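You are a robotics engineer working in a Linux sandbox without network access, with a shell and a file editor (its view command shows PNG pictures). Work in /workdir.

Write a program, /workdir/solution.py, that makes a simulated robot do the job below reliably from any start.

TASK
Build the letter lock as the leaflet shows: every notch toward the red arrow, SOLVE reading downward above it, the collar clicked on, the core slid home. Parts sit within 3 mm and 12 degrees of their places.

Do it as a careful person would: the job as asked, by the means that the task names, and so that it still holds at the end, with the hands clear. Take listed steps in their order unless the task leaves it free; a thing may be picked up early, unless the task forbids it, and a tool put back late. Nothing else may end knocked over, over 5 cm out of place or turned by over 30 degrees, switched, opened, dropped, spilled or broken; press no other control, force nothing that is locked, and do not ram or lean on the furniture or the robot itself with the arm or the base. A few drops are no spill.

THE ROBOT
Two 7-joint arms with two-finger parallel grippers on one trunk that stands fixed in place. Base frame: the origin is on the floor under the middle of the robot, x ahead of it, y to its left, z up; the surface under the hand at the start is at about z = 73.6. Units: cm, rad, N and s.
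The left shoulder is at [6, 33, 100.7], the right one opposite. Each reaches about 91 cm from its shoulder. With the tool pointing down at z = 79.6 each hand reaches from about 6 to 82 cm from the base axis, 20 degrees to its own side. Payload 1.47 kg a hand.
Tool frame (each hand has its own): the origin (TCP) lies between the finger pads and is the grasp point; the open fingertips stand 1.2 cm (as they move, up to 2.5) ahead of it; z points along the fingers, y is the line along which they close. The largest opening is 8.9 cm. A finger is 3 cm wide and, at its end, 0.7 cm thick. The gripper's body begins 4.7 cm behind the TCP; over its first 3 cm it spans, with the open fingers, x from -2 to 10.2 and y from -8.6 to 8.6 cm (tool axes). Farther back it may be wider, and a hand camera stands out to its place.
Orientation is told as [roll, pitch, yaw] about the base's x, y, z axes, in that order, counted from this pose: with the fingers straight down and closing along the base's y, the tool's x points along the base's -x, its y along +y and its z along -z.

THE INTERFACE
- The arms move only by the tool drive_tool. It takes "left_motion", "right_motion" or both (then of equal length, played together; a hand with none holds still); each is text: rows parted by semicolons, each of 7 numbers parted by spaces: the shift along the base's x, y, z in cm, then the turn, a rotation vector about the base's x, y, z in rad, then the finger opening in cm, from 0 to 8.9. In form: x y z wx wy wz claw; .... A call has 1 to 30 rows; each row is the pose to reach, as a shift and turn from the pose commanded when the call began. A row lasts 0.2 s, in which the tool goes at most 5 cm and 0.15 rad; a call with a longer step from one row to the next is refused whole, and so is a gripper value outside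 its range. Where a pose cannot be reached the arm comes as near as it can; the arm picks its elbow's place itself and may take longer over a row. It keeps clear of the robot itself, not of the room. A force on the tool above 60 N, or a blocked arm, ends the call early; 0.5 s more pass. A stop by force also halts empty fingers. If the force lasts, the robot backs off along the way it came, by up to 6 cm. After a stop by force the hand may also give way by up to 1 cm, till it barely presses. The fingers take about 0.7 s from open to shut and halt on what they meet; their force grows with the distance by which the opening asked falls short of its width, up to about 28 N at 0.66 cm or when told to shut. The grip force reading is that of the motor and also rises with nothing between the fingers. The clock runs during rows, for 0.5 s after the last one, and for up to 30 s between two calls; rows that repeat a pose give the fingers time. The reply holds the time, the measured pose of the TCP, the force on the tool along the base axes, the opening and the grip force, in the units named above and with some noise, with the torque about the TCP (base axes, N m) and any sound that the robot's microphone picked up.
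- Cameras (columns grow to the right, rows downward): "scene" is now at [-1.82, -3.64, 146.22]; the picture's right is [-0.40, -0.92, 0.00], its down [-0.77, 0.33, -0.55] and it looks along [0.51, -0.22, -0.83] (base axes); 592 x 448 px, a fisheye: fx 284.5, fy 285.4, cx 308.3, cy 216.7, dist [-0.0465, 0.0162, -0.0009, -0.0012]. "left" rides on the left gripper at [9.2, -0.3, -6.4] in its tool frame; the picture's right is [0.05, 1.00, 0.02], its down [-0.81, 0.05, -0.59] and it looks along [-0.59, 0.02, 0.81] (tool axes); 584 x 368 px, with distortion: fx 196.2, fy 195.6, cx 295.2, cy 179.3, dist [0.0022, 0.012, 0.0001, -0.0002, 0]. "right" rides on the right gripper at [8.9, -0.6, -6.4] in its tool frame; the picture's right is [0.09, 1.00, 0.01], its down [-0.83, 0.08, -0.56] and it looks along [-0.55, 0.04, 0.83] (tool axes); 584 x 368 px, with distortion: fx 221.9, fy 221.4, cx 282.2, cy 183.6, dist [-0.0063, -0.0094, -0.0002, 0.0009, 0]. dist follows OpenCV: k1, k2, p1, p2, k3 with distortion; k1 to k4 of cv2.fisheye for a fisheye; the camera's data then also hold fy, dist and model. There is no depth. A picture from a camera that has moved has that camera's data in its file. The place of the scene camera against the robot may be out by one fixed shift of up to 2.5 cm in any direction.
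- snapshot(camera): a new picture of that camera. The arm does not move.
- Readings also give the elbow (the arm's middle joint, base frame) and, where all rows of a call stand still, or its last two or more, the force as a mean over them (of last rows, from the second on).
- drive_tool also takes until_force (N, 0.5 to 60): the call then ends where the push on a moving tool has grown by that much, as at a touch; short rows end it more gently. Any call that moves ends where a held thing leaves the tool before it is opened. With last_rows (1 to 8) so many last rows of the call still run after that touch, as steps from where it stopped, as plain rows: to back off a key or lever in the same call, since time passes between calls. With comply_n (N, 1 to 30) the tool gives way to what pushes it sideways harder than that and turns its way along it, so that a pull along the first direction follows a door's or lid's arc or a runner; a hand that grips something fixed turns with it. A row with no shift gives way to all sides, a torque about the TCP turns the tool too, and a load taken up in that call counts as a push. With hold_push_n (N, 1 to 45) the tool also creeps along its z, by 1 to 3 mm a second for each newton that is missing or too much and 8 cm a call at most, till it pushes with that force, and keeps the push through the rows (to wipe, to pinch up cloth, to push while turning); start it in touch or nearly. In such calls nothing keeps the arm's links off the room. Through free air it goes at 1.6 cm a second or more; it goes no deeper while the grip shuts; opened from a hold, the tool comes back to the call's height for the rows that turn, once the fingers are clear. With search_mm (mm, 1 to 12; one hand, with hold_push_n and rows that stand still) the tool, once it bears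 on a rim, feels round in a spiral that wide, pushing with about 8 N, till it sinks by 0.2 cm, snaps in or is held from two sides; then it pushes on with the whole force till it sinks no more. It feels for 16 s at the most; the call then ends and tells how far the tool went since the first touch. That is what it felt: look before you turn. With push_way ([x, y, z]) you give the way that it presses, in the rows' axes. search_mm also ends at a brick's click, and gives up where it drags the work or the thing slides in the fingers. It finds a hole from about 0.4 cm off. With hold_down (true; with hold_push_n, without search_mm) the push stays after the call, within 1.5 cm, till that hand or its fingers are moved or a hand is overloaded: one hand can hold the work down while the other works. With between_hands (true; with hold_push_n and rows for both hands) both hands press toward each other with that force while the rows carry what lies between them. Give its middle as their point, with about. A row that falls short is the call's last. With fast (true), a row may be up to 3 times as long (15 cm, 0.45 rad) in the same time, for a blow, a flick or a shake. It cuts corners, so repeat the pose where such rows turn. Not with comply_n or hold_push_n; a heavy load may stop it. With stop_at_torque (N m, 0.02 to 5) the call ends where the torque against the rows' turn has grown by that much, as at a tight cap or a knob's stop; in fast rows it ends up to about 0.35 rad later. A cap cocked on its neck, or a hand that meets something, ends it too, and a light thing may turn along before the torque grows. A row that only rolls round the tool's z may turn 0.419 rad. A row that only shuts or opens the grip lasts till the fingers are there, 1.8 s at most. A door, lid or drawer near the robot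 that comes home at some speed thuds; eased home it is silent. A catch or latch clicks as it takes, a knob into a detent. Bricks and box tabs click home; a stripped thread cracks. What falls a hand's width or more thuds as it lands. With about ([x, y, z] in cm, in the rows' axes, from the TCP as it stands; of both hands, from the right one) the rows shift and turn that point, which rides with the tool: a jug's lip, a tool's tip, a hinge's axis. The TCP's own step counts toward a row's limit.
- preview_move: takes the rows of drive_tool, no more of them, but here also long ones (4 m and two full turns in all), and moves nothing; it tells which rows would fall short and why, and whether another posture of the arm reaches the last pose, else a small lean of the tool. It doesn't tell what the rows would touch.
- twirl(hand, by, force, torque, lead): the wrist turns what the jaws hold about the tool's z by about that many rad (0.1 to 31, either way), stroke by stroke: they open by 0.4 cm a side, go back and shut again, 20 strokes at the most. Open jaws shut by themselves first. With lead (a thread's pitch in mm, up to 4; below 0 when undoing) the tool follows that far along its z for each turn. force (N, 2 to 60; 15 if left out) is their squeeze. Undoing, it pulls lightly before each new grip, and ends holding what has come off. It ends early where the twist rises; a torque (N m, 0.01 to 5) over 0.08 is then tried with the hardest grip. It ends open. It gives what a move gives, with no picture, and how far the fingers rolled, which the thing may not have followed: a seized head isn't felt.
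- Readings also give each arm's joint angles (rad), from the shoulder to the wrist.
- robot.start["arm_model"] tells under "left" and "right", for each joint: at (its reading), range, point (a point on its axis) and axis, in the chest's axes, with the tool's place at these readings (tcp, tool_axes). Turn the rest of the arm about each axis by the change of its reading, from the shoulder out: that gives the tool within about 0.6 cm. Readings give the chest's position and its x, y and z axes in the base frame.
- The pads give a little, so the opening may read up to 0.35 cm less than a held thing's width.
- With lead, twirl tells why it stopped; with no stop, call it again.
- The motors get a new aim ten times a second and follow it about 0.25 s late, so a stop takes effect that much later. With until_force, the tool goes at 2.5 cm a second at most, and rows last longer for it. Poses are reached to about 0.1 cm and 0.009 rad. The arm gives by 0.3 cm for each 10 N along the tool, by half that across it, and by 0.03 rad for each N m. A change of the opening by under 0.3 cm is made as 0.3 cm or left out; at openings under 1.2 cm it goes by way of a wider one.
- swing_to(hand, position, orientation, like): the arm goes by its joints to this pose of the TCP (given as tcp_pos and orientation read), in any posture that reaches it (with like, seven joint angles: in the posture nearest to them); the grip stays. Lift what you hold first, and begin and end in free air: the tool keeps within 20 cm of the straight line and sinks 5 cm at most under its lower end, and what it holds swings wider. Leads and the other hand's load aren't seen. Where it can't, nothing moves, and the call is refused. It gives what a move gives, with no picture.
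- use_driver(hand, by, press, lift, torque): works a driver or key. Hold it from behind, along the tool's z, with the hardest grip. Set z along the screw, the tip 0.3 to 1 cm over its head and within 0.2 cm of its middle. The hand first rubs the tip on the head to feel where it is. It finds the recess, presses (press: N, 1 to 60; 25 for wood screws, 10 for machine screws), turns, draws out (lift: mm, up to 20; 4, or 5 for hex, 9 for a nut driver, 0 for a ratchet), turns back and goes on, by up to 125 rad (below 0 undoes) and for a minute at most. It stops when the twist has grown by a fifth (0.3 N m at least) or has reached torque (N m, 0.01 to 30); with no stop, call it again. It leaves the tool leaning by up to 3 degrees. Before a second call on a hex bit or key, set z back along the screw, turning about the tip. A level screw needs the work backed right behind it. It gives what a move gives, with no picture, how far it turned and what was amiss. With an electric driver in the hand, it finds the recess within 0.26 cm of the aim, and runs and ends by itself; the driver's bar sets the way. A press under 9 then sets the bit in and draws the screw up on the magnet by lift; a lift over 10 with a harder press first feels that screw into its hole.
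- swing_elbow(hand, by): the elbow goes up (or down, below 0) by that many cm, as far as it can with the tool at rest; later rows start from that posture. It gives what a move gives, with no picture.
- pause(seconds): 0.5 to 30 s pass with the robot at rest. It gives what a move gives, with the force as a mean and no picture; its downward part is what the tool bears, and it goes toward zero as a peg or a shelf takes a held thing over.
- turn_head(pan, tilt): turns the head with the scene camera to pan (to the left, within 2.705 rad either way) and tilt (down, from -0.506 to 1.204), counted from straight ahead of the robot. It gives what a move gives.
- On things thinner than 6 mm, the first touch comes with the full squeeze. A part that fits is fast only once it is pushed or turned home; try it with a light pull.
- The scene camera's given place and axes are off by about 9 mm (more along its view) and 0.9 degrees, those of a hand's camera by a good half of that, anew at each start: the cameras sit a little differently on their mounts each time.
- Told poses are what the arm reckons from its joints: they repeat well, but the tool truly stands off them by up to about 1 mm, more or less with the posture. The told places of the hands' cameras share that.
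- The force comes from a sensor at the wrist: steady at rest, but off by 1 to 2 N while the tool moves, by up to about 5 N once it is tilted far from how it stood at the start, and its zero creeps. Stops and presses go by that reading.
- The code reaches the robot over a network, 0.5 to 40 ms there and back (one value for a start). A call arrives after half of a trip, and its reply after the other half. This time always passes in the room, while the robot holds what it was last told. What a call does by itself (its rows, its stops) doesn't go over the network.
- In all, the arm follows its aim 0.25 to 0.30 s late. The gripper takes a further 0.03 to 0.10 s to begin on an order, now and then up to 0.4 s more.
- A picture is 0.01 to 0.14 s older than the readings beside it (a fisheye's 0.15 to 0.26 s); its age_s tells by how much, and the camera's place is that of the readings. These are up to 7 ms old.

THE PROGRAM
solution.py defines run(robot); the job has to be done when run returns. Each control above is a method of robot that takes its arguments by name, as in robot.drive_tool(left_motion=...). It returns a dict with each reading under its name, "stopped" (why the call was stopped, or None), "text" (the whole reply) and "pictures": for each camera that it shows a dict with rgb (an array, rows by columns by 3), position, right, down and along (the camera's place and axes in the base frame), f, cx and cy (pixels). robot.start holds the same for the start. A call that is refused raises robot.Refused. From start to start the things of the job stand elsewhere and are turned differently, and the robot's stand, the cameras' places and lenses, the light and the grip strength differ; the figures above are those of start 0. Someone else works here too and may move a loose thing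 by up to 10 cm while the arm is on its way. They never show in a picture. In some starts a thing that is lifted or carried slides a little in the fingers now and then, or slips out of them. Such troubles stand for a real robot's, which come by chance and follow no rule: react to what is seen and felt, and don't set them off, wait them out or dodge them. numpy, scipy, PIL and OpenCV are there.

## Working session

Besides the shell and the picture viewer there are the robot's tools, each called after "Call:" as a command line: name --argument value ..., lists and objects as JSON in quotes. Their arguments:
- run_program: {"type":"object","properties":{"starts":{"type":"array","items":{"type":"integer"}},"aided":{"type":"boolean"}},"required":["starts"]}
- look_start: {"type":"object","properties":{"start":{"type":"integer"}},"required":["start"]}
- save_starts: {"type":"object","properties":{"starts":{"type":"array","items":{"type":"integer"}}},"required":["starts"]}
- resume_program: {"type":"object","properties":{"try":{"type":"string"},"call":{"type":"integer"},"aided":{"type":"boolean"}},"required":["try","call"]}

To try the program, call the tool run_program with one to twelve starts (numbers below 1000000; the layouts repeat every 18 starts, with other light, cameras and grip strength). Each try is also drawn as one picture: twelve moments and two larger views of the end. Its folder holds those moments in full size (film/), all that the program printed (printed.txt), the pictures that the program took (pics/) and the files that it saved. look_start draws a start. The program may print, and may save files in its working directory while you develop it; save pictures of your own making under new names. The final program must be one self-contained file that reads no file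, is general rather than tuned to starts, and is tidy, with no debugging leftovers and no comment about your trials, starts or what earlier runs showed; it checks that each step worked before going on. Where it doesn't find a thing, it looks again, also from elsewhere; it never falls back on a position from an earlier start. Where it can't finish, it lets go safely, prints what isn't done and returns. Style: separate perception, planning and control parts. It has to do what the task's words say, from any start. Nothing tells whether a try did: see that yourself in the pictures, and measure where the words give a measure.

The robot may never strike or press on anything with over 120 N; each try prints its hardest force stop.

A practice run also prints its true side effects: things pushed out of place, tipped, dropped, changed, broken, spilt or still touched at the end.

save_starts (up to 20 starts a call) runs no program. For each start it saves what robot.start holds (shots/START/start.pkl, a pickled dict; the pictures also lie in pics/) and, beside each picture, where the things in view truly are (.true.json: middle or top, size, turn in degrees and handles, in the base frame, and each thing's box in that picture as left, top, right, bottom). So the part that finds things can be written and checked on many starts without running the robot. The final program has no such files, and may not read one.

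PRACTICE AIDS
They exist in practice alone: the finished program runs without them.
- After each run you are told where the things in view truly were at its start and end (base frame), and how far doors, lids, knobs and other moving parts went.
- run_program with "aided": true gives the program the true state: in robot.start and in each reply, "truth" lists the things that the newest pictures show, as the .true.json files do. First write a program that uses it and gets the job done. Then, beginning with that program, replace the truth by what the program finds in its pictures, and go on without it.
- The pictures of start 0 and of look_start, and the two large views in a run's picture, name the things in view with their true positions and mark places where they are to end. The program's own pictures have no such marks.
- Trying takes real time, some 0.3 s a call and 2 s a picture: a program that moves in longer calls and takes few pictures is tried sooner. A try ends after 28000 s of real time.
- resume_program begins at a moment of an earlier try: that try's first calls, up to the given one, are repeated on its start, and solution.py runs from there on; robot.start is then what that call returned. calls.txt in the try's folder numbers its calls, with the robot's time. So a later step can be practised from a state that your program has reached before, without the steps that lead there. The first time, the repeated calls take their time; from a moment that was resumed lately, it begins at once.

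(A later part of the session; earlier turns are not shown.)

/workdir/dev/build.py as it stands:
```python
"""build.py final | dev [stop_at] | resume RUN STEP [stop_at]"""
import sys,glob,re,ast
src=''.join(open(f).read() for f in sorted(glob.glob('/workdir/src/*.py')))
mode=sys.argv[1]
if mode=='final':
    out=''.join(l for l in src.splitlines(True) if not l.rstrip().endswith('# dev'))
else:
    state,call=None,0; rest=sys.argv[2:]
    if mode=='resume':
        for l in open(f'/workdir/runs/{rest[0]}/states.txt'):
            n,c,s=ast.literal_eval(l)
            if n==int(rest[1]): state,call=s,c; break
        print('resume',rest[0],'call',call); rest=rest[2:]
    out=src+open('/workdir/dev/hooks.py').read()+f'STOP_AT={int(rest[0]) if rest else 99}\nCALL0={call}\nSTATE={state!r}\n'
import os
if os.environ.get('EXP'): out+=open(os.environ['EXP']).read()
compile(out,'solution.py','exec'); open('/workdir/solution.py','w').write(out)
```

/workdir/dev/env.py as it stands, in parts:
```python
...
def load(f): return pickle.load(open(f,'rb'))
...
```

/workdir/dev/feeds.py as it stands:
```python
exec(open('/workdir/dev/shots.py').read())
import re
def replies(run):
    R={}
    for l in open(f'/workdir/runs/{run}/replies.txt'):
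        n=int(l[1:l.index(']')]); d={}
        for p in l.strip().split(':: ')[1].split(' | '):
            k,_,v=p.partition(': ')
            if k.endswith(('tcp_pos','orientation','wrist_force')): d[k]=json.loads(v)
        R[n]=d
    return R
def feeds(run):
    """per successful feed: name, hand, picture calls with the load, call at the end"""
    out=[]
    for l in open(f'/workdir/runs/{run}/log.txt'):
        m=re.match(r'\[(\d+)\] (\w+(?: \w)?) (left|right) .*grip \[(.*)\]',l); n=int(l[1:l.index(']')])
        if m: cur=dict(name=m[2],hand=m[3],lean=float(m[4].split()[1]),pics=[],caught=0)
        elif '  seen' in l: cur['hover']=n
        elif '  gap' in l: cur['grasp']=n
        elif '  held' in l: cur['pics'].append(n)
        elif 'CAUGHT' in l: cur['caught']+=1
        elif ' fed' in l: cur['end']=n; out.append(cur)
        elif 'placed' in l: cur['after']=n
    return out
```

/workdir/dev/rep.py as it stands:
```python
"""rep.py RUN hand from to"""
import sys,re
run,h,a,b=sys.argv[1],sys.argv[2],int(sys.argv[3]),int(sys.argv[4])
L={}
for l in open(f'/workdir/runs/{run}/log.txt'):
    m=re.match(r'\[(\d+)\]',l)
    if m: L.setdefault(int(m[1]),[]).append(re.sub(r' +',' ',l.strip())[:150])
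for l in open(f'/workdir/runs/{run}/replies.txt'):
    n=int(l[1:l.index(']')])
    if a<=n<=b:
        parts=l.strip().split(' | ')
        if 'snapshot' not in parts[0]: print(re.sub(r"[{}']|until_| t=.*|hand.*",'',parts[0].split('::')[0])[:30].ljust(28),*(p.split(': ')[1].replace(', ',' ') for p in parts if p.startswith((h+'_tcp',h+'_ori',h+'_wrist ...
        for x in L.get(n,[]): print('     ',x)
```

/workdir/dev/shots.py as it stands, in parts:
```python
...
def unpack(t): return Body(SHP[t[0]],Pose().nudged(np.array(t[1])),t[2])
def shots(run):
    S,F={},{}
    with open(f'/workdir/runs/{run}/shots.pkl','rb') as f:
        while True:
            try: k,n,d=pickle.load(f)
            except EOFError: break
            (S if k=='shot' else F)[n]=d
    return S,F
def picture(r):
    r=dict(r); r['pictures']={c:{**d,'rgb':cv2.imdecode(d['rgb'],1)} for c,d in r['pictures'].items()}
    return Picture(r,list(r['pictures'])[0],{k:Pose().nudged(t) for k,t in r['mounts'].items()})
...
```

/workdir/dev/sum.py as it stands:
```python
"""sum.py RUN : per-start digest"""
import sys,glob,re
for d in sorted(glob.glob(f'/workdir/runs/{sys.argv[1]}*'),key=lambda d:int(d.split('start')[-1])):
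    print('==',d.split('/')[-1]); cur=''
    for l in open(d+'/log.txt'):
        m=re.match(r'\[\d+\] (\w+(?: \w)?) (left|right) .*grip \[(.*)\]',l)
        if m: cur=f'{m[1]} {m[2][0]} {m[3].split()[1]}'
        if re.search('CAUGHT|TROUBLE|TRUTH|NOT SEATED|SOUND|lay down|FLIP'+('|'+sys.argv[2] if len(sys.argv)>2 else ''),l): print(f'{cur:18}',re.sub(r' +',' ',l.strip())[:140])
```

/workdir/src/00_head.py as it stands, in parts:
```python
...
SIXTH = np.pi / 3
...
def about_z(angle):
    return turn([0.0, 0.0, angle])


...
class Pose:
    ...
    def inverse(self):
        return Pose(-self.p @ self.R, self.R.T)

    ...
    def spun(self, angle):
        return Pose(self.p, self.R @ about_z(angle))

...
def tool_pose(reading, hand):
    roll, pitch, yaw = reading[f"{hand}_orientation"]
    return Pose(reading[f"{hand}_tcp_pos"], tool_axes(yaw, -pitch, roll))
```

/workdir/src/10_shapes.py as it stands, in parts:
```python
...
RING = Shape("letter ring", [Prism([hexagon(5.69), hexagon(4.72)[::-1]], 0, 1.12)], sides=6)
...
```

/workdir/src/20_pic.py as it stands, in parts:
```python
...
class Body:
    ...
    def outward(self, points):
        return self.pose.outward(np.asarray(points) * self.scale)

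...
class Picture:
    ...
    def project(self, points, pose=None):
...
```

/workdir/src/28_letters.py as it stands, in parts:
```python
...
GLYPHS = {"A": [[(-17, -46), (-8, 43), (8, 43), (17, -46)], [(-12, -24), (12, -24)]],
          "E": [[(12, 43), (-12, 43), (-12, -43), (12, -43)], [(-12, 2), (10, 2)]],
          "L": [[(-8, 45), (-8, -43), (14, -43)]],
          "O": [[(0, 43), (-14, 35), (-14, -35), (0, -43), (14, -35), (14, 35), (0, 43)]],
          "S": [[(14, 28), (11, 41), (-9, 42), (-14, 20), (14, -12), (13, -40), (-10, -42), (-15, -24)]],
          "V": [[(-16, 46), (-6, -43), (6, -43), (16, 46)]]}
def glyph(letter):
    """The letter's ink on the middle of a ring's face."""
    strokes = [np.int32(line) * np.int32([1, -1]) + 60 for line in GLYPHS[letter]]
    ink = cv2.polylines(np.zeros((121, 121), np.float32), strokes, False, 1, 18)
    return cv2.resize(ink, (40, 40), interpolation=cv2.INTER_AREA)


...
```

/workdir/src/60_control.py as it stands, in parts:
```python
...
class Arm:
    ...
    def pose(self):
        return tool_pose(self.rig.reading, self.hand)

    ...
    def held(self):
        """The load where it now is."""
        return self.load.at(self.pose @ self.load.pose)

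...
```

Call:
run_program --starts '[7,9,10,12]' --aided true

```text
start 7: the program ran to its end; ended at 1885 s after 1125 calls; force stops 0; side effects: none; picture: runs/022_start7/film.png
truly, at the start (base frame, cm): lock stand middle [55.9, -16.3, 82.8], turned -2.0 degrees; spacer ring middle [36.9, -7.6, 76.3], turned -98.0 degrees; brass tumbler middle [39.9, 8.3, 76.5], turned -33.0 degrees; letter ring middle [70.3, -39.9, 76.4], turned 98.0 degrees; spacer ring middle [42.1, -22.4, 76.3], turned -105.0 degrees; brass tumbler middle [34.3, 1.0, 76.5], turned 24.0 degrees; letter ring middle [51.4, -48.5, 76.4], turned 2.0 degrees; spacer ring middle [62.2, -51.1, 76.3], turned -97.0 degrees; brass tumbler middle [39.6, 20.2, 76.5], turned 172.0 degrees; letter ring middle [56.1, -31.9, 76.4], turned -93.0 degrees; spacer ring middle [68.8, -16.8, 76.3], turned -65.0 degrees; brass tumbler middle [62.0, 4.1, 76.5], turned 5.0 degrees; letter ring middle [58.4, -39.1, 76.4], turned 119.0 degrees; spacer ring middle [62.9, 21.6, 75.8], turned 94.0 degrees; brass tumbler middle [54.3, 12.2, 76.5], turned -150.0 degrees; letter ring middle [66.2, -29.1, 76.4], turned -110.0 degrees
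truly, at the end (base frame, cm): lock stand middle [55.9, -16.3, 82.8], turned -2.0 degrees; spacer ring middle [56.0, -16.3, 81.3], turned -2.0 degrees; letter ring middle [70.3, -39.9, 76.4], turned 98.0 degrees; spacer ring middle [56.0, -16.3, 79.4], turned -1.0 degrees; brass tumbler middle [55.9, -16.3, 84.1], turned -2.0 degrees; letter ring middle [55.9, -16.3, 82.2], turned 178.0 degrees; spacer ring middle [55.9, -16.3, 83.2], turned -2.0 degrees; letter ring middle [56.7, -16.8, 87.8], turned -121.0 degrees; spacer ring middle [68.8, -16.8, 76.3], turned -65.0 degrees; brass tumbler middle [62.0, 4.1, 76.5], turned 5.0 degrees; letter ring middle [56.0, -16.3, 80.4], turned -62.0 degrees; spacer ring middle [63.0, 21.6, 75.8], turned 95.0 degrees; brass tumbler middle [54.3, 12.2, 76.5], turned -150.0 degrees; letter ring middle [51.4, -1.9, 76.4], turned -146.0 degrees; toothed core middle [43.1, -13.4, 82.1], turned -85.0 degrees; lock collar middle [40.5, 1.9, 76.5], turned -52.0 degrees
tumbler 3: the tumbler is not between the fingers
ring L: the letter ring is not between the fingers
ring L: the right hand did not arrive (stopped in row 9 (right hand): the force on the tool changed by as much as was asked; the commanded pose now lies on the row's line, as far along as the tool got)
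ring L: the letter ring is not between the fingers
ring L: the right hand did not arrive (stopped in row 10 (right hand): the force on the tool changed by as much as was asked; the commanded pose now lies on the row's line, as far along as the tool got)
ring L: the right hand did not arrive (stopped in row 10 (right hand): the force on the tool changed by as much as was asked; the commanded pose now lies on the row's line, as far along as the tool got)
ring L: the letter ring is not between the fingers
ring L: the letter ring is no longer where it was
Not done: ring L, spacer 4, tumbler 4, ring O, spacer 5, tumbler 5, ring S, collar, core
real time 2126 s, cpu 339 s

start 9: the program ran to its end; ended at 2264 s after 1423 calls; force stops 0; side effects: lock ring1 on the floor; picture: runs/022_start9/film.png
truly, at the start (base frame, cm): lock stand middle [38.8, -1.3, 83.6], turned 72.0 degrees; spacer ring middle [36.9, 10.1, 76.7], turned -48.0 degrees; brass tumbler middle [35.9, 20.0, 76.9], turned 139.0 degrees; letter ring middle [30.3, -23.3, 76.9], turned -93.0 degrees; spacer ring middle [35.2, -40.3, 76.7], turned 139.0 degrees; brass tumbler middle [57.1, 27.9, 76.9], turned -106.0 degrees; letter ring middle [42.6, -31.7, 76.9], turned 8.0 degrees; spacer ring middle [35.4, 29.3, 76.7], turned -42.0 degrees; brass tumbler middle [50.4, 37.5, 76.9], turned 138.0 degrees; letter ring middle [43.0, -24.7, 76.9], turned 63.0 degrees; spacer ring middle [69.2, 25.4, 76.4], turned -149.0 degrees; brass tumbler middle [62.4, 15.9, 76.9], turned -77.0 degrees; letter ring middle [55.9, -31.4, 76.9], turned -110.0 degrees; spacer ring middle [52.5, 12.7, 76.7], turned -4.0 degrees; brass tumbler middle [54.0, 21.9, 76.9], turned 150.0 degrees; letter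 ring middle [55.0, -21.9, 76.9], turned -38.0 degrees
truly, at the end (base frame, cm): lock stand middle [38.8, -1.3, 83.6], turned 72.0 degrees; spacer ring middle [38.8, -1.4, 82.0], turned 73.0 degrees; letter ring middle [21.2, -6.1, 3.8], turned -8.0 degrees; spacer ring middle [38.8, -1.3, 84.0], turned 73.0 degrees; letter ring middle [38.9, -1.4, 81.1], turned 13.0 degrees; spacer ring middle [38.8, -1.3, 86.0], turned 73.0 degrees; letter ring middle [38.8, -1.4, 83.0], turned 133.0 degrees; spacer ring middle [38.8, -1.4, 88.0], turned 72.0 degrees; brass tumbler middle [38.8, -1.4, 88.9], turned 72.0 degrees; letter ring middle [38.8, -1.4, 85.0], turned -47.0 degrees; spacer ring middle [38.8, -1.4, 80.1], turned 72.0 degrees; letter ring middle [38.8, -1.4, 87.0], turned -107.0 degrees; toothed core middle [55.1, -3.9, 82.8], turned -44.0 degrees; lock collar middle [31.0, -11.8, 76.9], turned 3.0 degrees
spacer 3: the spacer is not between the fingers
tumbler 4: the tumbler is not between the fingers
ring S: no letter ring can be found
ring S: no letter ring can be found
ring S: no letter ring can be found
ring S: no letter ring can be found
ring S: no letter ring can be found
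ring S: no letter ring can be found
ring S: no letter ring can be found
Not done: ring S, collar, core
real time 2798 s, cpu 334 s

start 10: the program ran to its end; ended at 1730 s after 1044 calls; force stops 0; side effects: none; picture: runs/022_start10/film.png
truly, at the start (base frame, cm): lock stand middle [50.9, 0.6, 82.8], turned -91.0 degrees; spacer ring middle [38.7, -6.9, 76.3], turned 44.0 degrees; brass tumbler middle [39.5, 44.9, 75.2], turned -90.0 degrees; letter ring middle [42.8, -17.3, 76.5], turned 160.0 degrees; spacer ring middle [38.9, 20.8, 76.3], turned 60.0 degrees; brass tumbler middle [41.3, 5.3, 76.5], turned -35.0 degrees; letter ring middle [67.4, -21.9, 76.5], turned 56.0 degrees; spacer ring middle [48.3, 12.4, 76.3], turned 73.0 degrees; brass tumbler middle [57.3, 40.6, 76.5], turned -7.0 degrees; letter ring middle [43.4, -34.4, 76.5], turned 175.0 degrees; spacer ring middle [63.9, 3.6, 76.3], turned 50.0 degrees; brass tumbler middle [65.8, 34.7, 76.5], turned -175.0 degrees; letter ring middle [58.7, -31.3, 76.5], turned 179.0 degrees; spacer ring middle [57.5, 30.2, 76.3], turned -23.0 degrees; brass tumbler middle [40.9, 28.7, 76.5], turned 121.0 degrees; letter ring middle [54.7, -15.9, 76.5], turned -104.0 degrees
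truly, at the end (base frame, cm): lock stand middle [50.9, 0.6, 82.8], turned -91.0 degrees; spacer ring middle [50.9, 0.6, 83.2], turned -91.0 degrees; letter ring middle [50.9, 0.6, 84.1], turned -92.0 degrees; letter ring middle [50.9, 0.6, 86.0], turned 89.0 degrees; spacer ring middle [50.9, 0.6, 85.0], turned -91.0 degrees; letter ring middle [50.9, 0.6, 87.8], turned -152.0 degrees; spacer ring middle [50.9, 0.5, 86.9], turned -92.0 degrees; letter ring middle [50.9, 0.5, 82.3], turned -31.0 degrees; letter ring middle [51.0, 0.6, 80.4], turned -151.0 degrees; toothed core middle [50.8, 0.6, 85.2], turned -91.0 degrees; lock collar middle [50.9, 0.6, 89.1], turned -93.0 degrees
ring E: the letter ring is not between the fingers
ring L: the letter ring is not between the fingers
tumbler 4: the tumbler is not between the fingers
ring S: the letter ring looks different each time
The lock is built.
real time 2136 s, cpu 191 s

start 12: the program ran to its end; ended at 2553 s after 1546 calls; force stops 0; side effects: lock key on the floor; picture: runs/022_start12/film.png
truly, at the start (base frame, cm): lock stand middle [41.1, -15.2, 81.8], turned -14.0 degrees; spacer ring middle [29.9, -52.4, 74.9], turned 108.0 degrees; brass tumbler middle [40.8, 7.4, 75.1], turned 124.0 degrees; letter ring middle [32.7, -35.8, 75.1], turned 132.0 degrees; spacer ring middle [64.4, -18.2, 74.9], turned 166.0 degrees; brass tumbler middle [42.9, 15.7, 75.1], turned -103.0 degrees; letter ring middle [38.8, -45.2, 75.1], turned 132.0 degrees; spacer ring middle [54.6, 20.7, 74.9], turned 101.0 degrees; brass tumbler middle [44.1, 25.1, 74.7], turned 132.0 degrees; letter ring middle [43.2, -35.8, 75.1], turned 40.0 degrees; spacer ring middle [51.5, -19.8, 74.9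], turned 114.0 degrees; brass tumbler middle [52.4, -4.5, 75.1], turned 132.0 degrees; letter ring middle [49.9, -52.4, 75.1], turned -80.0 degrees; spacer ring middle [71.2, 13.2, 74.9], turned -149.0 degrees; brass tumbler middle [65.7, -2.5, 75.1], turned 99.0 degrees; letter ring middle [60.3, -40.7, 75.1], turned -58.0 degrees
truly, at the end (base frame, cm): lock stand middle [41.1, -15.2, 81.8], turned -14.0 degrees; spacer ring middle [41.1, -15.2, 80.2], turned -16.0 degrees; letter ring middle [41.2, -15.3, 79.2], turned -74.0 degrees; spacer ring middle [41.1, -15.2, 82.2], turned -13.0 degrees; letter ring middle [41.2, -15.1, 83.2], turned -134.0 degrees; spacer ring middle [41.1, -15.2, 84.2], turned -14.0 degrees; letter ring middle [41.1, -15.2, 81.2], turned 45.0 degrees; spacer ring middle [41.1, -15.2, 78.3], turned -13.0 degrees; letter ring middle [41.1, -15.2, 85.1], turned 166.0 degrees; spacer ring middle [41.1, -15.1, 86.1], turned -15.0 degrees; letter ring middle [41.2, -15.1, 87.1], turned 106.0 degrees; lock collar middle [41.1, -15.2, 88.4], turned -14.0 degrees
tumbler 1: the tumbler is not between the fingers
tumbler 3: the tumbler is not between the fingers
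tumbler 4: the tumbler is not between the fingers
collar: the collar is not between the fingers
core: the core is not between the fingers
core: no core can be found
core: no core can be found
core: no core can be found
core: no core can be found
core: no core can be found
core: no core can be reached
Not done: core
real time 2866 s, cpu 381 s
```

```bash
cd /workdir && python3 dev/build.py dev; for r in 7 10; do echo == $r; grep -E "ring [A-Z] (left|right)|letters|FLIP|TROUBLE|TRUTH letter|NOT SEATED" runs/022_start$r/log.txt | sed -E 's/ +/ /g' | cut -c1-130; done
```

```text
== 7
[46] ring L right letter ring [ 51.353 -48.546 76.037] tilt 0.000 grip [2.618 0.54 ] 1.300
[51] letters [5.5 4.6 5. 4.6 4.3 4.5 4.5 5.3 4.4 4.8 4.3 4.1]
[56] lay down [39.911 -0.315 80.137] FLIP [ 2.618 -1.38 0. ]
[63] TRUTH letter ring [37.2 1.1 77.1] 35.000 165
[77] lay down [42.753 0.238 81.149] FLIP [ 2.618 -1.38 0. ]
[88] TRUTH letter ring [36. 0.9 77.4] 43.000 159
[229] ring E right letter ring [35.837 0.827 77.085] tilt 0.409 grip [-2.618 0.54 ] 1.300
[235] letters [4.6 5.2 4.6 5. 4.2 4.3 5.2 4.5 4.6 4.6 3.9 4.3]
[235] ring E right letter ring [ 58.404 -39.116 76.066] tilt 0.000 grip [-1.571 0.54 ] 1.300
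[241] letters [5.5 4.7 4.1 4.2 4.1 4.3 4.1 4. 4.1 3.4 3.7 4. ]
[251] letters [10.4 8.5 7.3 7.6 7.5 8. 7.3 7.2 7.3 5.8 6.5 7.1]
[255] letters [10.4 8.4 7.3 7.5 7.4 7.9 7.3 7.1 7. 5.5 6.4 7.1]
[321] ring V right letter ring [35.701 0.977 77.107] tilt 0.369 grip [2.618 0.54 ] 1.300
[327] letters [5.4 4.6 5.1 4.4 4.4 4.7 4.4 5.3 4.6 4.7 4.6 4. ]
[336] letters [9.7 7.8 8.9 7.7 7. 7.8 7.3 9.7 7.6 8.1 7.9 6.6]
[339] letters [9.8 7.8 9. 7.7 7.2 8.1 7.4 9.8 7.7 8.1 8. 6.6]
[388] TROUBLE tumbler 3 the tumbler is not between the fingers
[459] ring L right letter ring [ 56.057 -31.963 76.09 ] tilt 0.001 grip [-0.524 -0. ] 1.300
[465] letters [1.8 1.8 1.9 1.8 1.9 1.8 1.8 1.7 1.5 1.7 1.7 1.8]
[474] letters [4.8 4.6 5. 4.7 5.7 5. 5.1 4.4 3.9 4.7 4.4 4.8]
[475] TROUBLE ring L the letter ring is not between the fingers
[564] ring L right letter ring [ 66.226 -29.141 76.078] tilt 0.001 grip [ 0.524 -0. ] 1.300
[569] letters [1.9 1.7 1.7 1.8 1.8 1.8 1.7 1.4 1.6 1.7 1.8 1.7]
[578] letters [5.6 4.2 4.3 5. 4.9 4.8 4.7 3.9 4.3 4.7 4.9 4.5]
[579] TROUBLE ring L the right hand did not arrive (stopped in row 9 (right hand): the force on the tool changed by as much as was
[581] TROUBLE-DROP letter ring [ 54.335 -27.89 98.841]
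[582] TROUBLE ring L the letter ring is not between the fingers
[671] ring L right letter ring [ 54.245 -27.882 76.068] tilt 0.001 grip [ 1.571 -0. ] 1.300
[676] letters [2. 1.9 1.8 1.8 1.9 1.9 1.5 1.7 1.8 1.8 1.8 1.7]
[685] letters [5.8 5. 4.7 4.7 5.1 4.8 4. 4.8 4.4 4.9 5.1 4.4]
[686] TROUBLE ring L the right hand did not arrive (stopped in row 10 (right hand): the force on the tool changed by as much as wa
[734] letters [5.1 4.6 4.3 4.3 4.7 4.4 3.6 4.3 4.1 4.4 4.6 4. ]
[788] ring L right letter ring [51.083 -2.524 76.046] tilt 0.001 grip [ 2.618 -0. ] 1.300
[793] letters [2. 1.9 2. 1.8 1.8 1.8 1.8 1.9 1.8 1.8 1.7 1.6]
[802] letters [5.9 5. 5.4 4.8 4.5 4.7 4.7 5.4 4.5 5. 4.6 4.2]
[803] TROUBLE ring L the right hand did not arrive (stopped in row 10 (right hand): the force on the tool changed by as much as wa
[848] letters [5.1 4.4 4.7 4.1 4. 4.3 4.2 4.7 4. 4.4 4.1 3.7]
[902] ring L right letter ring [51.134 -2.527 76.038] tilt 0.000 grip [-1.571 -0. ] 1.300
[907] letters [1.9 1.9 1.9 2. 1.9 1.9 1.9 1.9 1.7 1.6 1.8 1.8]
[916] letters [4.7 4.9 4.8 5.8 5.1 4.8 4.8 5.1 4.4 4. 4.8 4.4]
[917] TROUBLE ring L the letter ring is not between the fingers
[963] NOT SEATED
[1006] NOT SEATED
[1006] ring L right letter ring [ 56.098 -16.443 89.004] tilt 0.006 grip [2.618 0.54 ] 1.300
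[1010] letters [ 0.1 -0.1 0.1 -0.4 -0.1 0.1 -0.4 0.2 -0.1 -0.1 -0.1 -0.3]
[1010] TROUBLE ring L the letter ring is no longer where it was
[1102] NOT SEATED
[1102] ring L right letter ring [ 55.903 -16.372 88.399] tilt 0.057 grip [ 0.524 -0. ] 1.300
[1106] letters [1.3 1.3 1.1 1.3 1.3 1.3 1.3 1. 1.2 1.2 1.3 1.2]
[1109] TRUTH letter ring [ 56.7 -16.8 87.8] -121.000 65
[1109] TRUTH letter ring [ 56.7 -16.5 89.9] -165.000 5
[1114] letters [-0.6 -1.7 -1.3 -0.4 -0.9 -0.8 -0.4 0.1 0.1 -0.8 -0.5 -1. ]
[1118] letters [-0.5 -0.1 -0.3 -0.5 0. -1. -0.1 -0.7 -0.3 0.1 0.4 -0.3]
[1121] TRUTH letter ring [51.4 -1.9 76.4] -146.000 0
== 10
[46] ring L right letter ring [ 43.401 -34.47 75.973] tilt 0.000 grip [-1.571 0.54 ] 1.300
[51] letters [6. 6.6 6.4 7.7 6.6 6.5 6.6 7. 6. 5.5 6.7 6.1]
[51] ring L right letter ring [ 43.463 -34.451 76.025] tilt 0.002 grip [0.524 0.54 ] 1.300
[57] letters [7.7 6. 5.6 6.6 6.6 6.4 6.1 5.4 5.9 6.6 7. 6.5]
[62] lay down [ 44.968 -30.087 80.036] FLIP [-0.524 -1.38 0. ]
[74] TRUTH letter ring [ 47.8 -31.6 76.5] 91.000 180
[88] lay down [ 44.214 -26.488 81.062] FLIP [ 2.094 -1.38 0. ]
[213] ring E right letter ring [ 42.818 -17.407 76.012] tilt 0.002 grip [-2.618 0.54 ] 1.300
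[220] letters [8. 6.4 6.9 7.1 6.1 6.9 6.4 7. 6.4 6.6 5.6 6.3]
[228] TROUBLE-DROP letter ring [48.224 -5.157 95.278]
[229] TRUTH letter ring [ 50.1 -10.7 76.5] -157.000 180
[229] TROUBLE ring E the letter ring is not between the fingers
[272] ring E right letter ring [ 47.775 -31.645 75.994] tilt 0.001 grip [-0.524 0.54 ] 1.300
[277] letters [6.3 5.8 6.5 6.3 6.5 6.6 6.3 5.5 5.5 6.1 6.2 7.2]
[277] ring E right letter ring [ 54.651 -15.938 75.994] tilt 0.000 grip [-0.524 0.54 ] 1.300
[283] letters [7.8 5.9 5.7 6.3 5.9 6. 6.5 4.8 3.9 4.9 6. 5.9]
[292] letters [13.6 10.3 9.6 10.5 10.1 10.2 11.2 8.2 8.3 9.1 9.9 9.8]
[296] letters [13.6 10.2 9.5 10.4 10. 10. 11.1 8.2 7.6 8.7 9.8 9.8]
[362] ring V right letter ring [ 50.025 -10.76 75.986] tilt 0.001 grip [-2.618 0.54 ] 1.300
[369] letters [6.5 7.6 6.3 6.9 6. 5.8 7.6 6.2 6.4 6.1 5.4 6. ]
[369] ring V right letter ring [ 58.685 -31.383 75.985] tilt 0.001 grip [-2.618 0.54 ] 1.300
[375] letters [6.4 6.3 6.3 7.6 5.8 5.4 6.4 7. 6.3 5.9 5.4 5.9]
[375] ring V right letter ring [ 58.638 -31.458 76.004] tilt 0.000 grip [-2.618 0.54 ] 1.300
[381] letters [8. 6.5 6.9 7. 6.1 7. 6.6 7. 6.4 6.6 5.7 6.3]
[391] letters [13.9 10.7 11.1 11.8 9.9 11.5 10.8 11.6 10.5 11. 9.2 10.1]
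[394] letters [13.7 10.5 10.9 11.6 9.8 11.3 10.6 11.4 10.4 10.7 9. 9.9]
[465] ring L right letter ring [ 67.438 -21.912 75.984] tilt 0.000 grip [-2.618 -0. ] 1.300
[472] letters [2.9 2.6 2.7 2.7 2.6 2.7 2.5 2.6 2.5 2.4 2.2 2.4]
[479] TROUBLE-DROP letter ring [ 64.457 -15.63 95.135]
[480] TROUBLE ring L the letter ring is not between the fingers
[523] ring L right letter ring [ 50.082 -10.798 75.999] tilt 0.001 grip [ 2.618 -0. ] 1.300
[528] letters [2.8 2.5 2.7 2.4 2.4 2.6 2.4 2.7 2.5 2.4 2.3 2.2]
[537] letters [7.8 6.5 7.3 6.2 6. 6.7 6. 7.5 6.2 6.4 6. 5.5]
[540] letters [7.8 6.5 7.2 6.1 6.1 6.7 6. 7.5 6.2 6.4 6. 5.5]
[591] TROUBLE-DROP tumbler [58.023 36.981 95.14 ]
[592] TROUBLE tumbler 4 the tumbler is not between the fingers
[672] ring O right letter ring [ 47.782 -31.634 75.996] tilt 0.000 grip [ 2.618 -0. ] 1.300
[679] letters [2.6 2.7 2.6 2.7 2.3 2.3 2.7 2.5 2.5 2.5 2.5 2.8]
[688] letters [6.5 6.6 6.2 6.5 5.3 5.6 6.5 6. 5.8 5.9 6.3 7.6]
[692] letters [5.8 6.5 6.7 6.3 6.7 5.6 6.1 5.9 6. 6.4 7.6 6.7]
[696] ring O right letter ring [ 64.438 -15.44 76.009] tilt 0.001 grip [-1.571 -0. ] 1.300
[702] letters [2.8 3. 2.7 2.8 2.8 2.5 2.7 2.5 2.4 2.2 2.5 2.5]
[702] ring O right letter ring [ 64.421 -15.465 76.057] tilt 0.001 grip [-2.618 -0. ] 1.300
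[706] letters [3. 2.7 2.8 2.8 2.6 2.8 2.6 2.7 2.6 2.5 2.2 2.5]
[715] letters [8.1 6.5 6.9 7. 6.2 7.2 6.3 6.8 6.3 6.1 5.3 6. ]
[718] letters [8. 6.5 6.9 7. 6.2 7.2 6.3 6.8 6.2 6. 5.2 6. ]
[784] ring S right letter ring [ 47.608 -14.674 76.023] tilt 0.000 grip [-2.618 0.54 ] 1.300
[791] letters [6.3 7. 6.5 6.7 6.8 5.6 6.7 6.3 7.3 5.6 5.4 6.3]
[791] ring S right letter ring [ 47.569 -14.713 76.043] tilt 0.001 grip [2.618 0.54 ] 1.300
[797] letters [5.9 6. 6.6 5.3 4.6 5.5 5.5 5.9 6.1 5.8 7.4 5.8]
[797] ring S right letter ring [ 47.657 -14.739 76.047] tilt 0.001 grip [-2.618 0.54 ] 1.300
[803] letters [6.3 7. 6.6 6.8 6.9 5.6 6.7 6.4 7.3 5.6 5.4 6.4]
[803] ring S right letter ring [ 47.558 -14.736 76.038] tilt 0.002 grip [2.618 0.54 ] 1.300
[809] letters [5.9 6.2 6.7 5.5 4.8 5.6 5.6 6. 6.1 5.9 7.5 5.9]
[809] ring S right letter ring [ 47.671 -14.736 76.046] tilt 0.002 grip [-2.618 0.54 ] 1.300
[815] letters [6.4 7. 6.7 6.8 6.8 5.6 6.7 6.4 7.3 5.6 5.5 6.4]
[815] ring S right letter ring [ 47.568 -14.749 76.047] tilt 0.002 grip [2.618 0.54 ] 1.300
[821] letters [5.9 6.1 6.8 5.4 4.9 5.6 5.6 6. 6.2 5.9 7.5 5.8]
[821] ring S right letter ring [ 47.669 -14.736 76.039] tilt 0.003 grip [-2.618 0.54 ] 1.300
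[827] letters [6.4 7. 6.5 6.8 6.9 5.6 6.7 6.5 7.2 5.6 5.4 6.3]
[827] ring S right letter ring [ 47.558 -14.751 76.045] tilt 0.003 grip [2.618 0.54 ] 1.300
[833] letters [5.9 6.1 6.8 5.5 5. 5.8 5.5 6. 6.3 5.8 7.5 5.8]
[833] TROUBLE ring S the letter ring looks different each time
[877] ring S right letter ring [ 47.555 -14.682 75.968] tilt 0.001 grip [-1.571 -0. ] 1.300
[882] letters [2.6 2.8 2.9 2.9 2.8 2.9 2.7 2.8 2.3 2.5 2.8 2.7]
[882] ring S right letter ring [ 47.619 -14.636 76.02 ] tilt 0.001 grip [-0.524 -0. ] 1.300
[888] letters [2.2 1.9 2.1 2.3 2.4 2.5 2.2 2.6 2.2 2.2 2.2 2.4]
[888] ring S right letter ring [ 47.588 -14.678 76.062] tilt 0.001 grip [ 0.524 -0. ] 1.300
[892] letters [2.6 2.2 2. 2.2 2.4 2.5 2.6 2.2 2.3 2.3 2.4 2.3]
[901] letters [6.8 5.5 4.7 5.6 6.1 6.2 7.5 5.9 5.5 5.9 6. 5.7]
[904] letters [6.9 5.6 4.7 5.6 6.1 6.3 7.5 5.9 5.5 5.9 6.1 5.8]
[930] lay down [ 44.838 -17.292 81.083] FLIP [-1.571 -1.38 -0. ]
```

```bash
cd /workdir && awk -F'[][]' '$2>=372 && $2<=476' runs/022_start7/log.txt | sed -E 's/ +/ /g' | cut -c1-150; python3 dev/rep.py 022_start7 right 472 476; python3 dev/rep.py 022_start7 right 577 580; SZ=420 python3 dev/shots.py 022_start7 459w 474w 578w 963w 1006w 1102w 1106w 1114w
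```

```text
[372] stand [ 55.948 -16.218] [0.045 0.035] -0.010 0.525
[376] stand [ 55.914 -16.246] [-0.034 -0.028] 0.006 0.514
[376] placed [ 0.032 0.026 -0.042 0. -0.007 0.007] 0.513 0.513
[376] tumbler 3 right tumbler [54.451 12.161 76.046] tilt 0.001 grip [ 0.524 -0. ] 1.300
[382] seen [ 0.114 0.055 0.024 0.001 -0.001 -0.001] 0.673
[385] gap 0.006 force [ 0.3 -0.3 0.4] grip 22.600
[388] TROUBLE tumbler 3 the tumbler is not between the fingers
[432] stand [ 55.939 -16.293] [ 0.025 -0.047] 0.008 0.573
[432] survey 10 of 10 [ 55.939 -16.293 76.037] 0.931
[432] tumbler 3 right tumbler [34.438 0.963 76.043] tilt 0.001 grip [-1.571 -0. ] 1.300
[437] seen [-0.105 -0.036 0.022 0.001 0. 0.003] 0.588
[440] gap 0.006 force [ 0.6 -0.1 0.5] grip 22.400
[446] held [ 0.017 -0.044 0.002 -0.013 0.011 0.005] 0.521
[446] stand [ 55.923 -16.308] [-0.016 -0.015] -0.002 0.530
[449] held [ 0.003 -0.036 -0.022 -0.004 0. -0.005] 0.549
[449] stand [ 55.916 -16.275] [-0.007 0.033] 0.001 0.509
[453] fed [-0.002 -0.004 0.093] m 6.024 s 0.010 [0. 0.] 0.000 [ 0.5 -0.1 0.3]
[455] stand [ 55.965 -16.295] [ 0.049 -0.02 ] -0.000 0.484
[459] stand [ 55.907 -16.273] [-0.058 0.022] 0.001 0.532
[459] placed [ 0.02 0.091 0.057 -0.011 -0.004 -0. ] 0.530 0.533
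[459] ring L right letter ring [ 56.057 -31.963 76.09 ] tilt 0.001 grip [-0.524 -0. ] 1.300
[465] letters [1.8 1.8 1.9 1.8 1.9 1.8 1.8 1.7 1.5 1.7 1.7 1.8]
[465] seen [-0.074 0.022 0.014 -0.001 -0.001 -0.002] 0.725
[468] gap 0.032 force [ 0.5 -0.4 0.1] grip 19.600
[474] letters [4.8 4.6 5. 4.7 5.7 5. 5.1 4.4 3.9 4.7 4.4 4.8]
[474] held [ 0.033 -0.021 -0.003 -0.002 -0.009 -2.093] 0.648
[474] stand [ 55.901 -16.251] [-0.006 0.023] -0.001 0.485
[474] tumbler [ 0.064 -0.033 0.011 -0. -0. 0.003] 0.564
[475] TROUBLE ring L the letter ring is not between the fingers
[472] swing_to               [55.92 -16.25 95.25] [0.004 0.003 2.066] [0.4 -0.5 0.0] 5.33
[473] pause seconds: 0.5     [55.92 -16.27 95.24] [0.004 0.003 2.066] [0.3 -0.4 -0.1] 5.33
      [474] letters [4.8 4.6 5. 4.7 5.7 5. 5.1 4.4 3.9 4.7 4.4 4.8]
      [474] held [ 0.033 -0.021 -0.003 -0.002 -0.009 -2.093] 0.648
      [474] stand [ 55.901 -16.251] [-0.006 0.023] -0.001 0.485
      [474] tumbler [ 0.064 -0.033 0.011 -0. -0. 0.003] 0.564
[475] swing_to               [55.89 -16.24 95.27] [-0.002 0.007 -2.918] [0.4 0.3 0.0] 4.56 stopped (right han
      [475] TROUBLE ring L the letter ring is not between the fingers
[476] swing_to               [30.97 -53.43 106.0] [-0.002 -0.001 1.201] [0.7 -0.3 0.1] 4.56
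[577] pause seconds: 0.5     [55.89 -16.24 95.17] [0.0 0.002 3.105] [-0.1 -0.6 0.2] 5.33
      [578] letters [5.6 4.2 4.3 5. 4.9 4.8 4.7 3.9 4.3 4.7 4.9 4.5]
      [578] held [-0.018 0.014 0.056 0.003 -0.004 -0.001] 0.553
      [578] stand [ 55.903 -16.319] [-0.035 -0.058] -0.000 0.449
      [578] tumbler [ 0.006 -0.083 0.007 -0. 0. -0.011] 0.194
[579] drive_tool force: 4.0  [55.92 -16.32 91.69] [0.0 0.002 3.105] [0.7 -0.8 1.0] 5.33 stopped in row 9 (
      [579] TROUBLE ring L the right hand did not arrive (stopped in row 9 (right hand): the force on the tool changed by as much as was asked; the commande
[580] drive_tool             [55.85 -16.26 95.05] [0.0 0.0 3.105] [0.1 -0.5 0.1] 5.33
```

View /tmp/a.png

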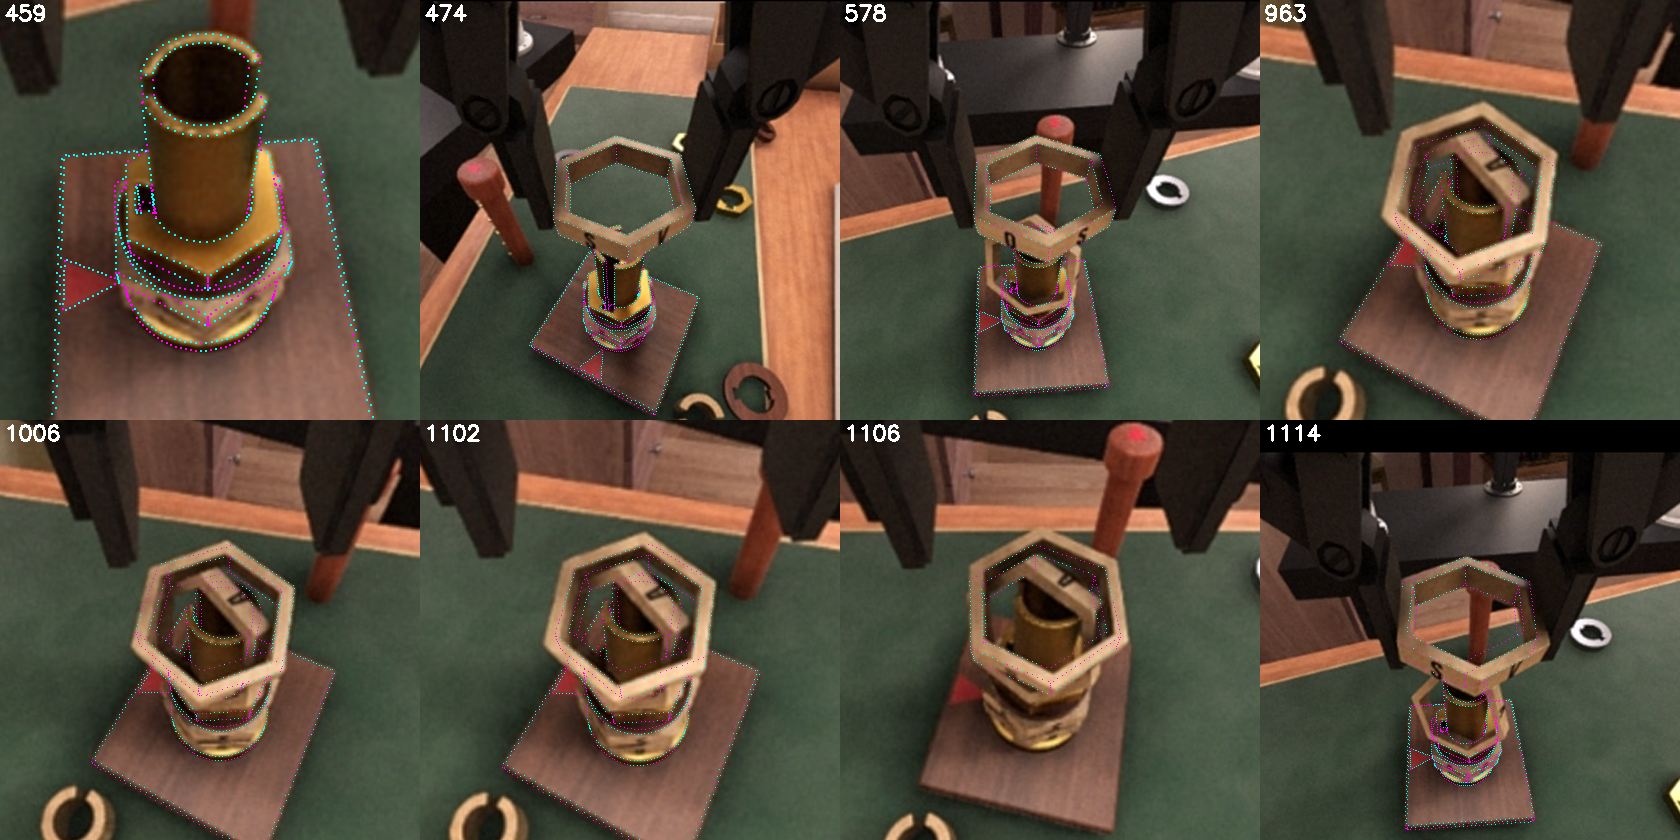

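```bash
cd /workdir && for d in runs/01[5679]* runs/022*; do echo "$d carries $(grep -c '  gap' $d/log.txt) : $(grep -E 'TROUBLE-DROP|not between|  gap -0.[67]' $d/log.txt | sed -E 's/ +/ /g' | awk '{ if ($2=="TROUBLE-DROP") printf "D%s", $1; else if ($2=="gap") printf "E%s",$1; else printf "%s%s ", $1,$3 }')"; done; python3 dev/sum.py 022 | grep -E "==|CAUGHT"; awk -F'[][]' '$2>=900' runs/022_start12/log.txt | grep -E "core|survey" | sed -E 's/ +/ /g' | cut -c1-150 | head -30;  awk -F'[][]' '$2<=140' runs/022_start9/log.txt | sed -E 's/ +/ /g' | cut -c1-150
```

```text
runs/015_start1 carries 18 : 
runs/015_start14 carries 18 : E[54][55]spacer 
runs/015_start15 carries 18 : 
runs/015_start8 carries 20 : [173]ring 
runs/016_start2 carries 1 : 
runs/016_start3 carries 1 : 
runs/016_start5 carries 1 : 
runs/016_start9 carries 1 : 
runs/017_start2 carries 2 : 
runs/017_start3 carries 2 : 
runs/017_start5 carries 16 : D[174][175]tumbler D[253][254]ring D[393][394]ring D[513][514]tumbler D[705][706]ring 
runs/017_start9 carries 14 : D[185][186]spacer D[451][452]spacer D[708][709]ring D[1361][1362]spacer 
runs/019_start20 carries 17 : 
runs/019_start21 carries 17 : 
runs/019_start22 carries 18 : E[80][81]tumbler 
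runs/019_start24 carries 17 : 
runs/022_start10 carries 24 : D[228][229]ring D[479][480]ring D[591][592]tumbler 
runs/022_start12 carries 23 : D[161][162]tumbler D[390][391]tumbler [529]tumbler D[741][742]collar D[902][903]core 
runs/022_start7 carries 17 : [388]tumbler [475]ring D[581][582]ring [917]ring 
runs/022_start9 carries 18 : D[363][364]spacer D[577][578]tumbler 
== 022_start7
== 022_start9
== 022_start10
tumbler 1 l -0.    [195] CAUGHT [-0.014 -0.028 9.522] m 9.677 s 2.865 [0. 0.] 0.000 [ 0.2 0.3 -0.7]
tumbler 1 l -0.    [200] CAUGHT [-0.064 -0.007 9.666] m 9.677 s 2.865 [ 0.086 -0.051] 0.000 [-0.6 0.3 -0.7]
tumbler 3 l -0.    [452] CAUGHT [-0.077 -0.025 5.82 ] m 5.980 s 0.000 [0. 0.] 0.000 [-1.3 -0.6 -1.5]
tumbler 4 l -0.    [654] CAUGHT [-0.041 0.037 3.993] m 4.131 s 0.000 [0. 0.] 0.000 [-0.6 0.4 -0.5]
tumbler 4 l -0.    [659] CAUGHT [0.046 0.001 4.248] m 4.131 s 0.000 [ 0.085 -0.053] 0.000 [ 0.6 -0.2 0.1]
== 022_start12
[902] TROUBLE-DROP core [ 40.902 -17.031 106.256]
[903] TROUBLE core the core is not between the fingers
[946] survey 0 of 1 [ 41.127 -15.17 74.558] 0.981
[992] survey 0 of 1 [ 41.107 -15.184 74.558] 0.981
[995] TROUBLE core no core can be found
[1038] survey 0 of 1 [ 41.108 -15.194 74.558] 0.981
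[1084] survey 0 of 1 [ 41.108 -15.158 74.558] 0.981
[1087] TROUBLE core no core can be found
[1130] survey 0 of 1 [ 41.097 -15.189 74.558] 0.981
[1176] survey 0 of 1 [ 41.105 -15.213 74.558] 0.981
[1179] TROUBLE core no core can be found
[1222] survey 0 of 1 [ 41.107 -15.19 74.558] 0.981
[1268] survey 0 of 1 [ 41.129 -15.187 74.558] 0.981
[1271] TROUBLE core no core can be found
[1314] survey 0 of 1 [ 41.11 -15.191 74.558] 0.981
[1360] survey 0 of 1 [ 41.121 -15.172 74.558] 0.981
[1363] TROUBLE core no core can be found
[1406] survey 0 of 1 [ 41.091 -15.194 74.558] 0.981
[1452] survey 1 of 1 [ 41.103 -15.196 74.558] 0.981
[1452] TROUBLE core no core can be reached
[1494] survey 0 of 1 [ 41.129 -15.172 74.558] 0.981
[1540] survey 0 of 1 [ 41.106 -15.205 74.558] 0.981
[46] survey 17 of 17 [38.75 -1.334 76.385] 0.983
[46] ring L right letter ring [ 30.31 -23.368 76.385] tilt 0.000 grip [1.571 0.54 ] 1.300
[51] letters [7.5 6.3 6.1 5.6 6.2 6. 5.2 6.4 5.7 6.2 6.8 5.6]
[51] seen [-0.064 -0.071 0.033 0.001 0. -0.004] 0.630
[54] gap 0.005 force [-0.2 0.3 0.3] grip 16.600
[56] lay down [ 32.523 -14.112 80.48 ] FLIP [ 2.094 -1.38 0. ]
[57] REFUSED [ 30.432 -22.215 96.699] [-1.623 0.541 0. ] [ 31.127 -11.582 98.189] [ 2.094 -1.38 0. ] [ 0.73 -0.398 0.016 2.445 -0.363 1.506 -0.679] [ 
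[67] TRUTH letter ring [ 27.9 -10.4 76.1] -62.000 154
[68] SOUND thud, thud
[68] TRUTH letter ring [21.1 -8.1 3.8] -12.000 89
[70] collar right collar [49.088 -1.716 76.385] tilt 0.000 grip [2.618 0.54 ] 1.000
[76] red 1.006
[76] seen [ 0.109 -0.085 0.018 -0. 0. -0.002] 0.571
[79] gap 0.013 force [-0.3 0.2 0.3] grip 16.500
[81] lay down [ 32.595 -14.236 81.49 ] FLIP [ 2.094 -1.38 0. ]
[82] REFUSED [ 49.021 -1.61 100.754] [-0.863 0.54 0. ] [ 31.269 -12.024 98.189] [ 2.094 -1.38 0. ] [ 0.677 0.229 0.195 1.707 -0.592 1.354 -1.232] [ 1.
[139] stand [38.766 -1.382] [ 0.016 -0.048] -0.000 0.527
[139] survey 16 of 17 [38.766 -1.382 76.385] 0.983
```

```bash
cd /workdir
cat > dev/letters_data.py <<'E'
exec(open('/workdir/dev/feeds.py').read())
D=[]
for run in ['015_start1','015_start8','015_start14','015_start15','019_start20','019_start21','019_start22','019_start24','022_start9','022_start12','022_start10','022_start7','017_start5','017_start9']:
    S,F=shots(run)
    for f in feeds(run):
        if not f['name'].startswith('ring') or (run,f['name']) in (('022_start10','ring L'),('022_start10','ring S'),('022_start7','ring V')): continue
        n=f['pics'][-1]; held=unpack(F[n][0][0]); D.append((run,n,'held',f['lean'],S[n],(held.shape.name,held.pose.twist,held.scale),False))
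        rel=tool_pose(S[n],f['hand']).inverse()@held.pose; m=f['hover']; b=unpack(F[m][0][0])
        k=round((b.pose.inverse()@tool_pose(S[m],f['hand'])@rel).yaw/SIXTH); D.append((run,m,'hover',f['lean'],S[m],(b.shape.name,b.pose.spun(k*SIXTH).twist,b.scale),False))
    for n in {'022_start10':[277,369,528,540,679,688,692,791,797,882,888,892,904],'022_start7':[235,327,339]}.get(run,[]):
        D.append((run,n,'flip',0,S[n],F[n][0][0],True))
pickle.dump(D,open('/workdir/dev/cache/letters.pkl','wb')); print(len(D))
E
python3 dev/letters_data.py; cat > /tmp/t.py <<'E'
exec(open('/workdir/dev/shots.py').read())
D=load('/workdir/dev/cache/letters.pkl')
across,up=np.meshgrid(np.linspace(-0.6,0.6,121),np.linspace(0.6,-0.6,121)); patch=np.dstack([np.full_like(up,RING.width/2),across,up+RING.height/2])
G={i:[] for i in range(6)}
for run,n,kind,lean,r,b,fl in D:
    if kind!='held' or lean<0.5: continue
    p=picture(r); ring=unpack(b)
    for face in range(6):
        pts=ring.outward(patch@about_z(face*SIXTH).T); c=pts[::120,::120].reshape(-1,3); area=np.linalg.det(p.project(c[1:3])-p.project(c[0]))
        if area>200:
            px=p.project(pts).astype(np.float32); g=cv2.remap(p.rgb,px,None,cv2.INTER_LANCZOS4).mean(-1); G[face].append((area,g/np.median(g[20:100,[0,5,-6,-1]])))
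rows=[]
for i,l in enumerate(GLYPHS):
    L=sorted(G[i],key=lambda e:-e[0]); print(l,len(L),[int(a) for a,_ in L[:5]])
    m=np.mean([g for _,g in L],0); st=1-cv2.resize(glyph(l),(121,121))
    rows.append(np.vstack([L[0][1],L[1][1],m,st]))
cv2.imwrite('/tmp/a.png',cv2.resize(np.clip(np.hstack(rows)*220,0,255),None,fx=2,fy=2))
E
python3 /tmp/t.py
```

```text
130
A 10 [617, 523, 513, 452, 424]
E 11 [608, 555, 530, 514, 497]
L 8 [534, 525, 466, 415, 352]
O 7 [549, 514, 493, 377, 363]
S 8 [613, 527, 519, 411, 373]
V 8 [621, 615, 432, 376, 373][ WARN:0@0.456] global loadsave.cpp:1063 imwrite_ Unsupported depth image for selected encoder is fallbacked to CV_8U.
```

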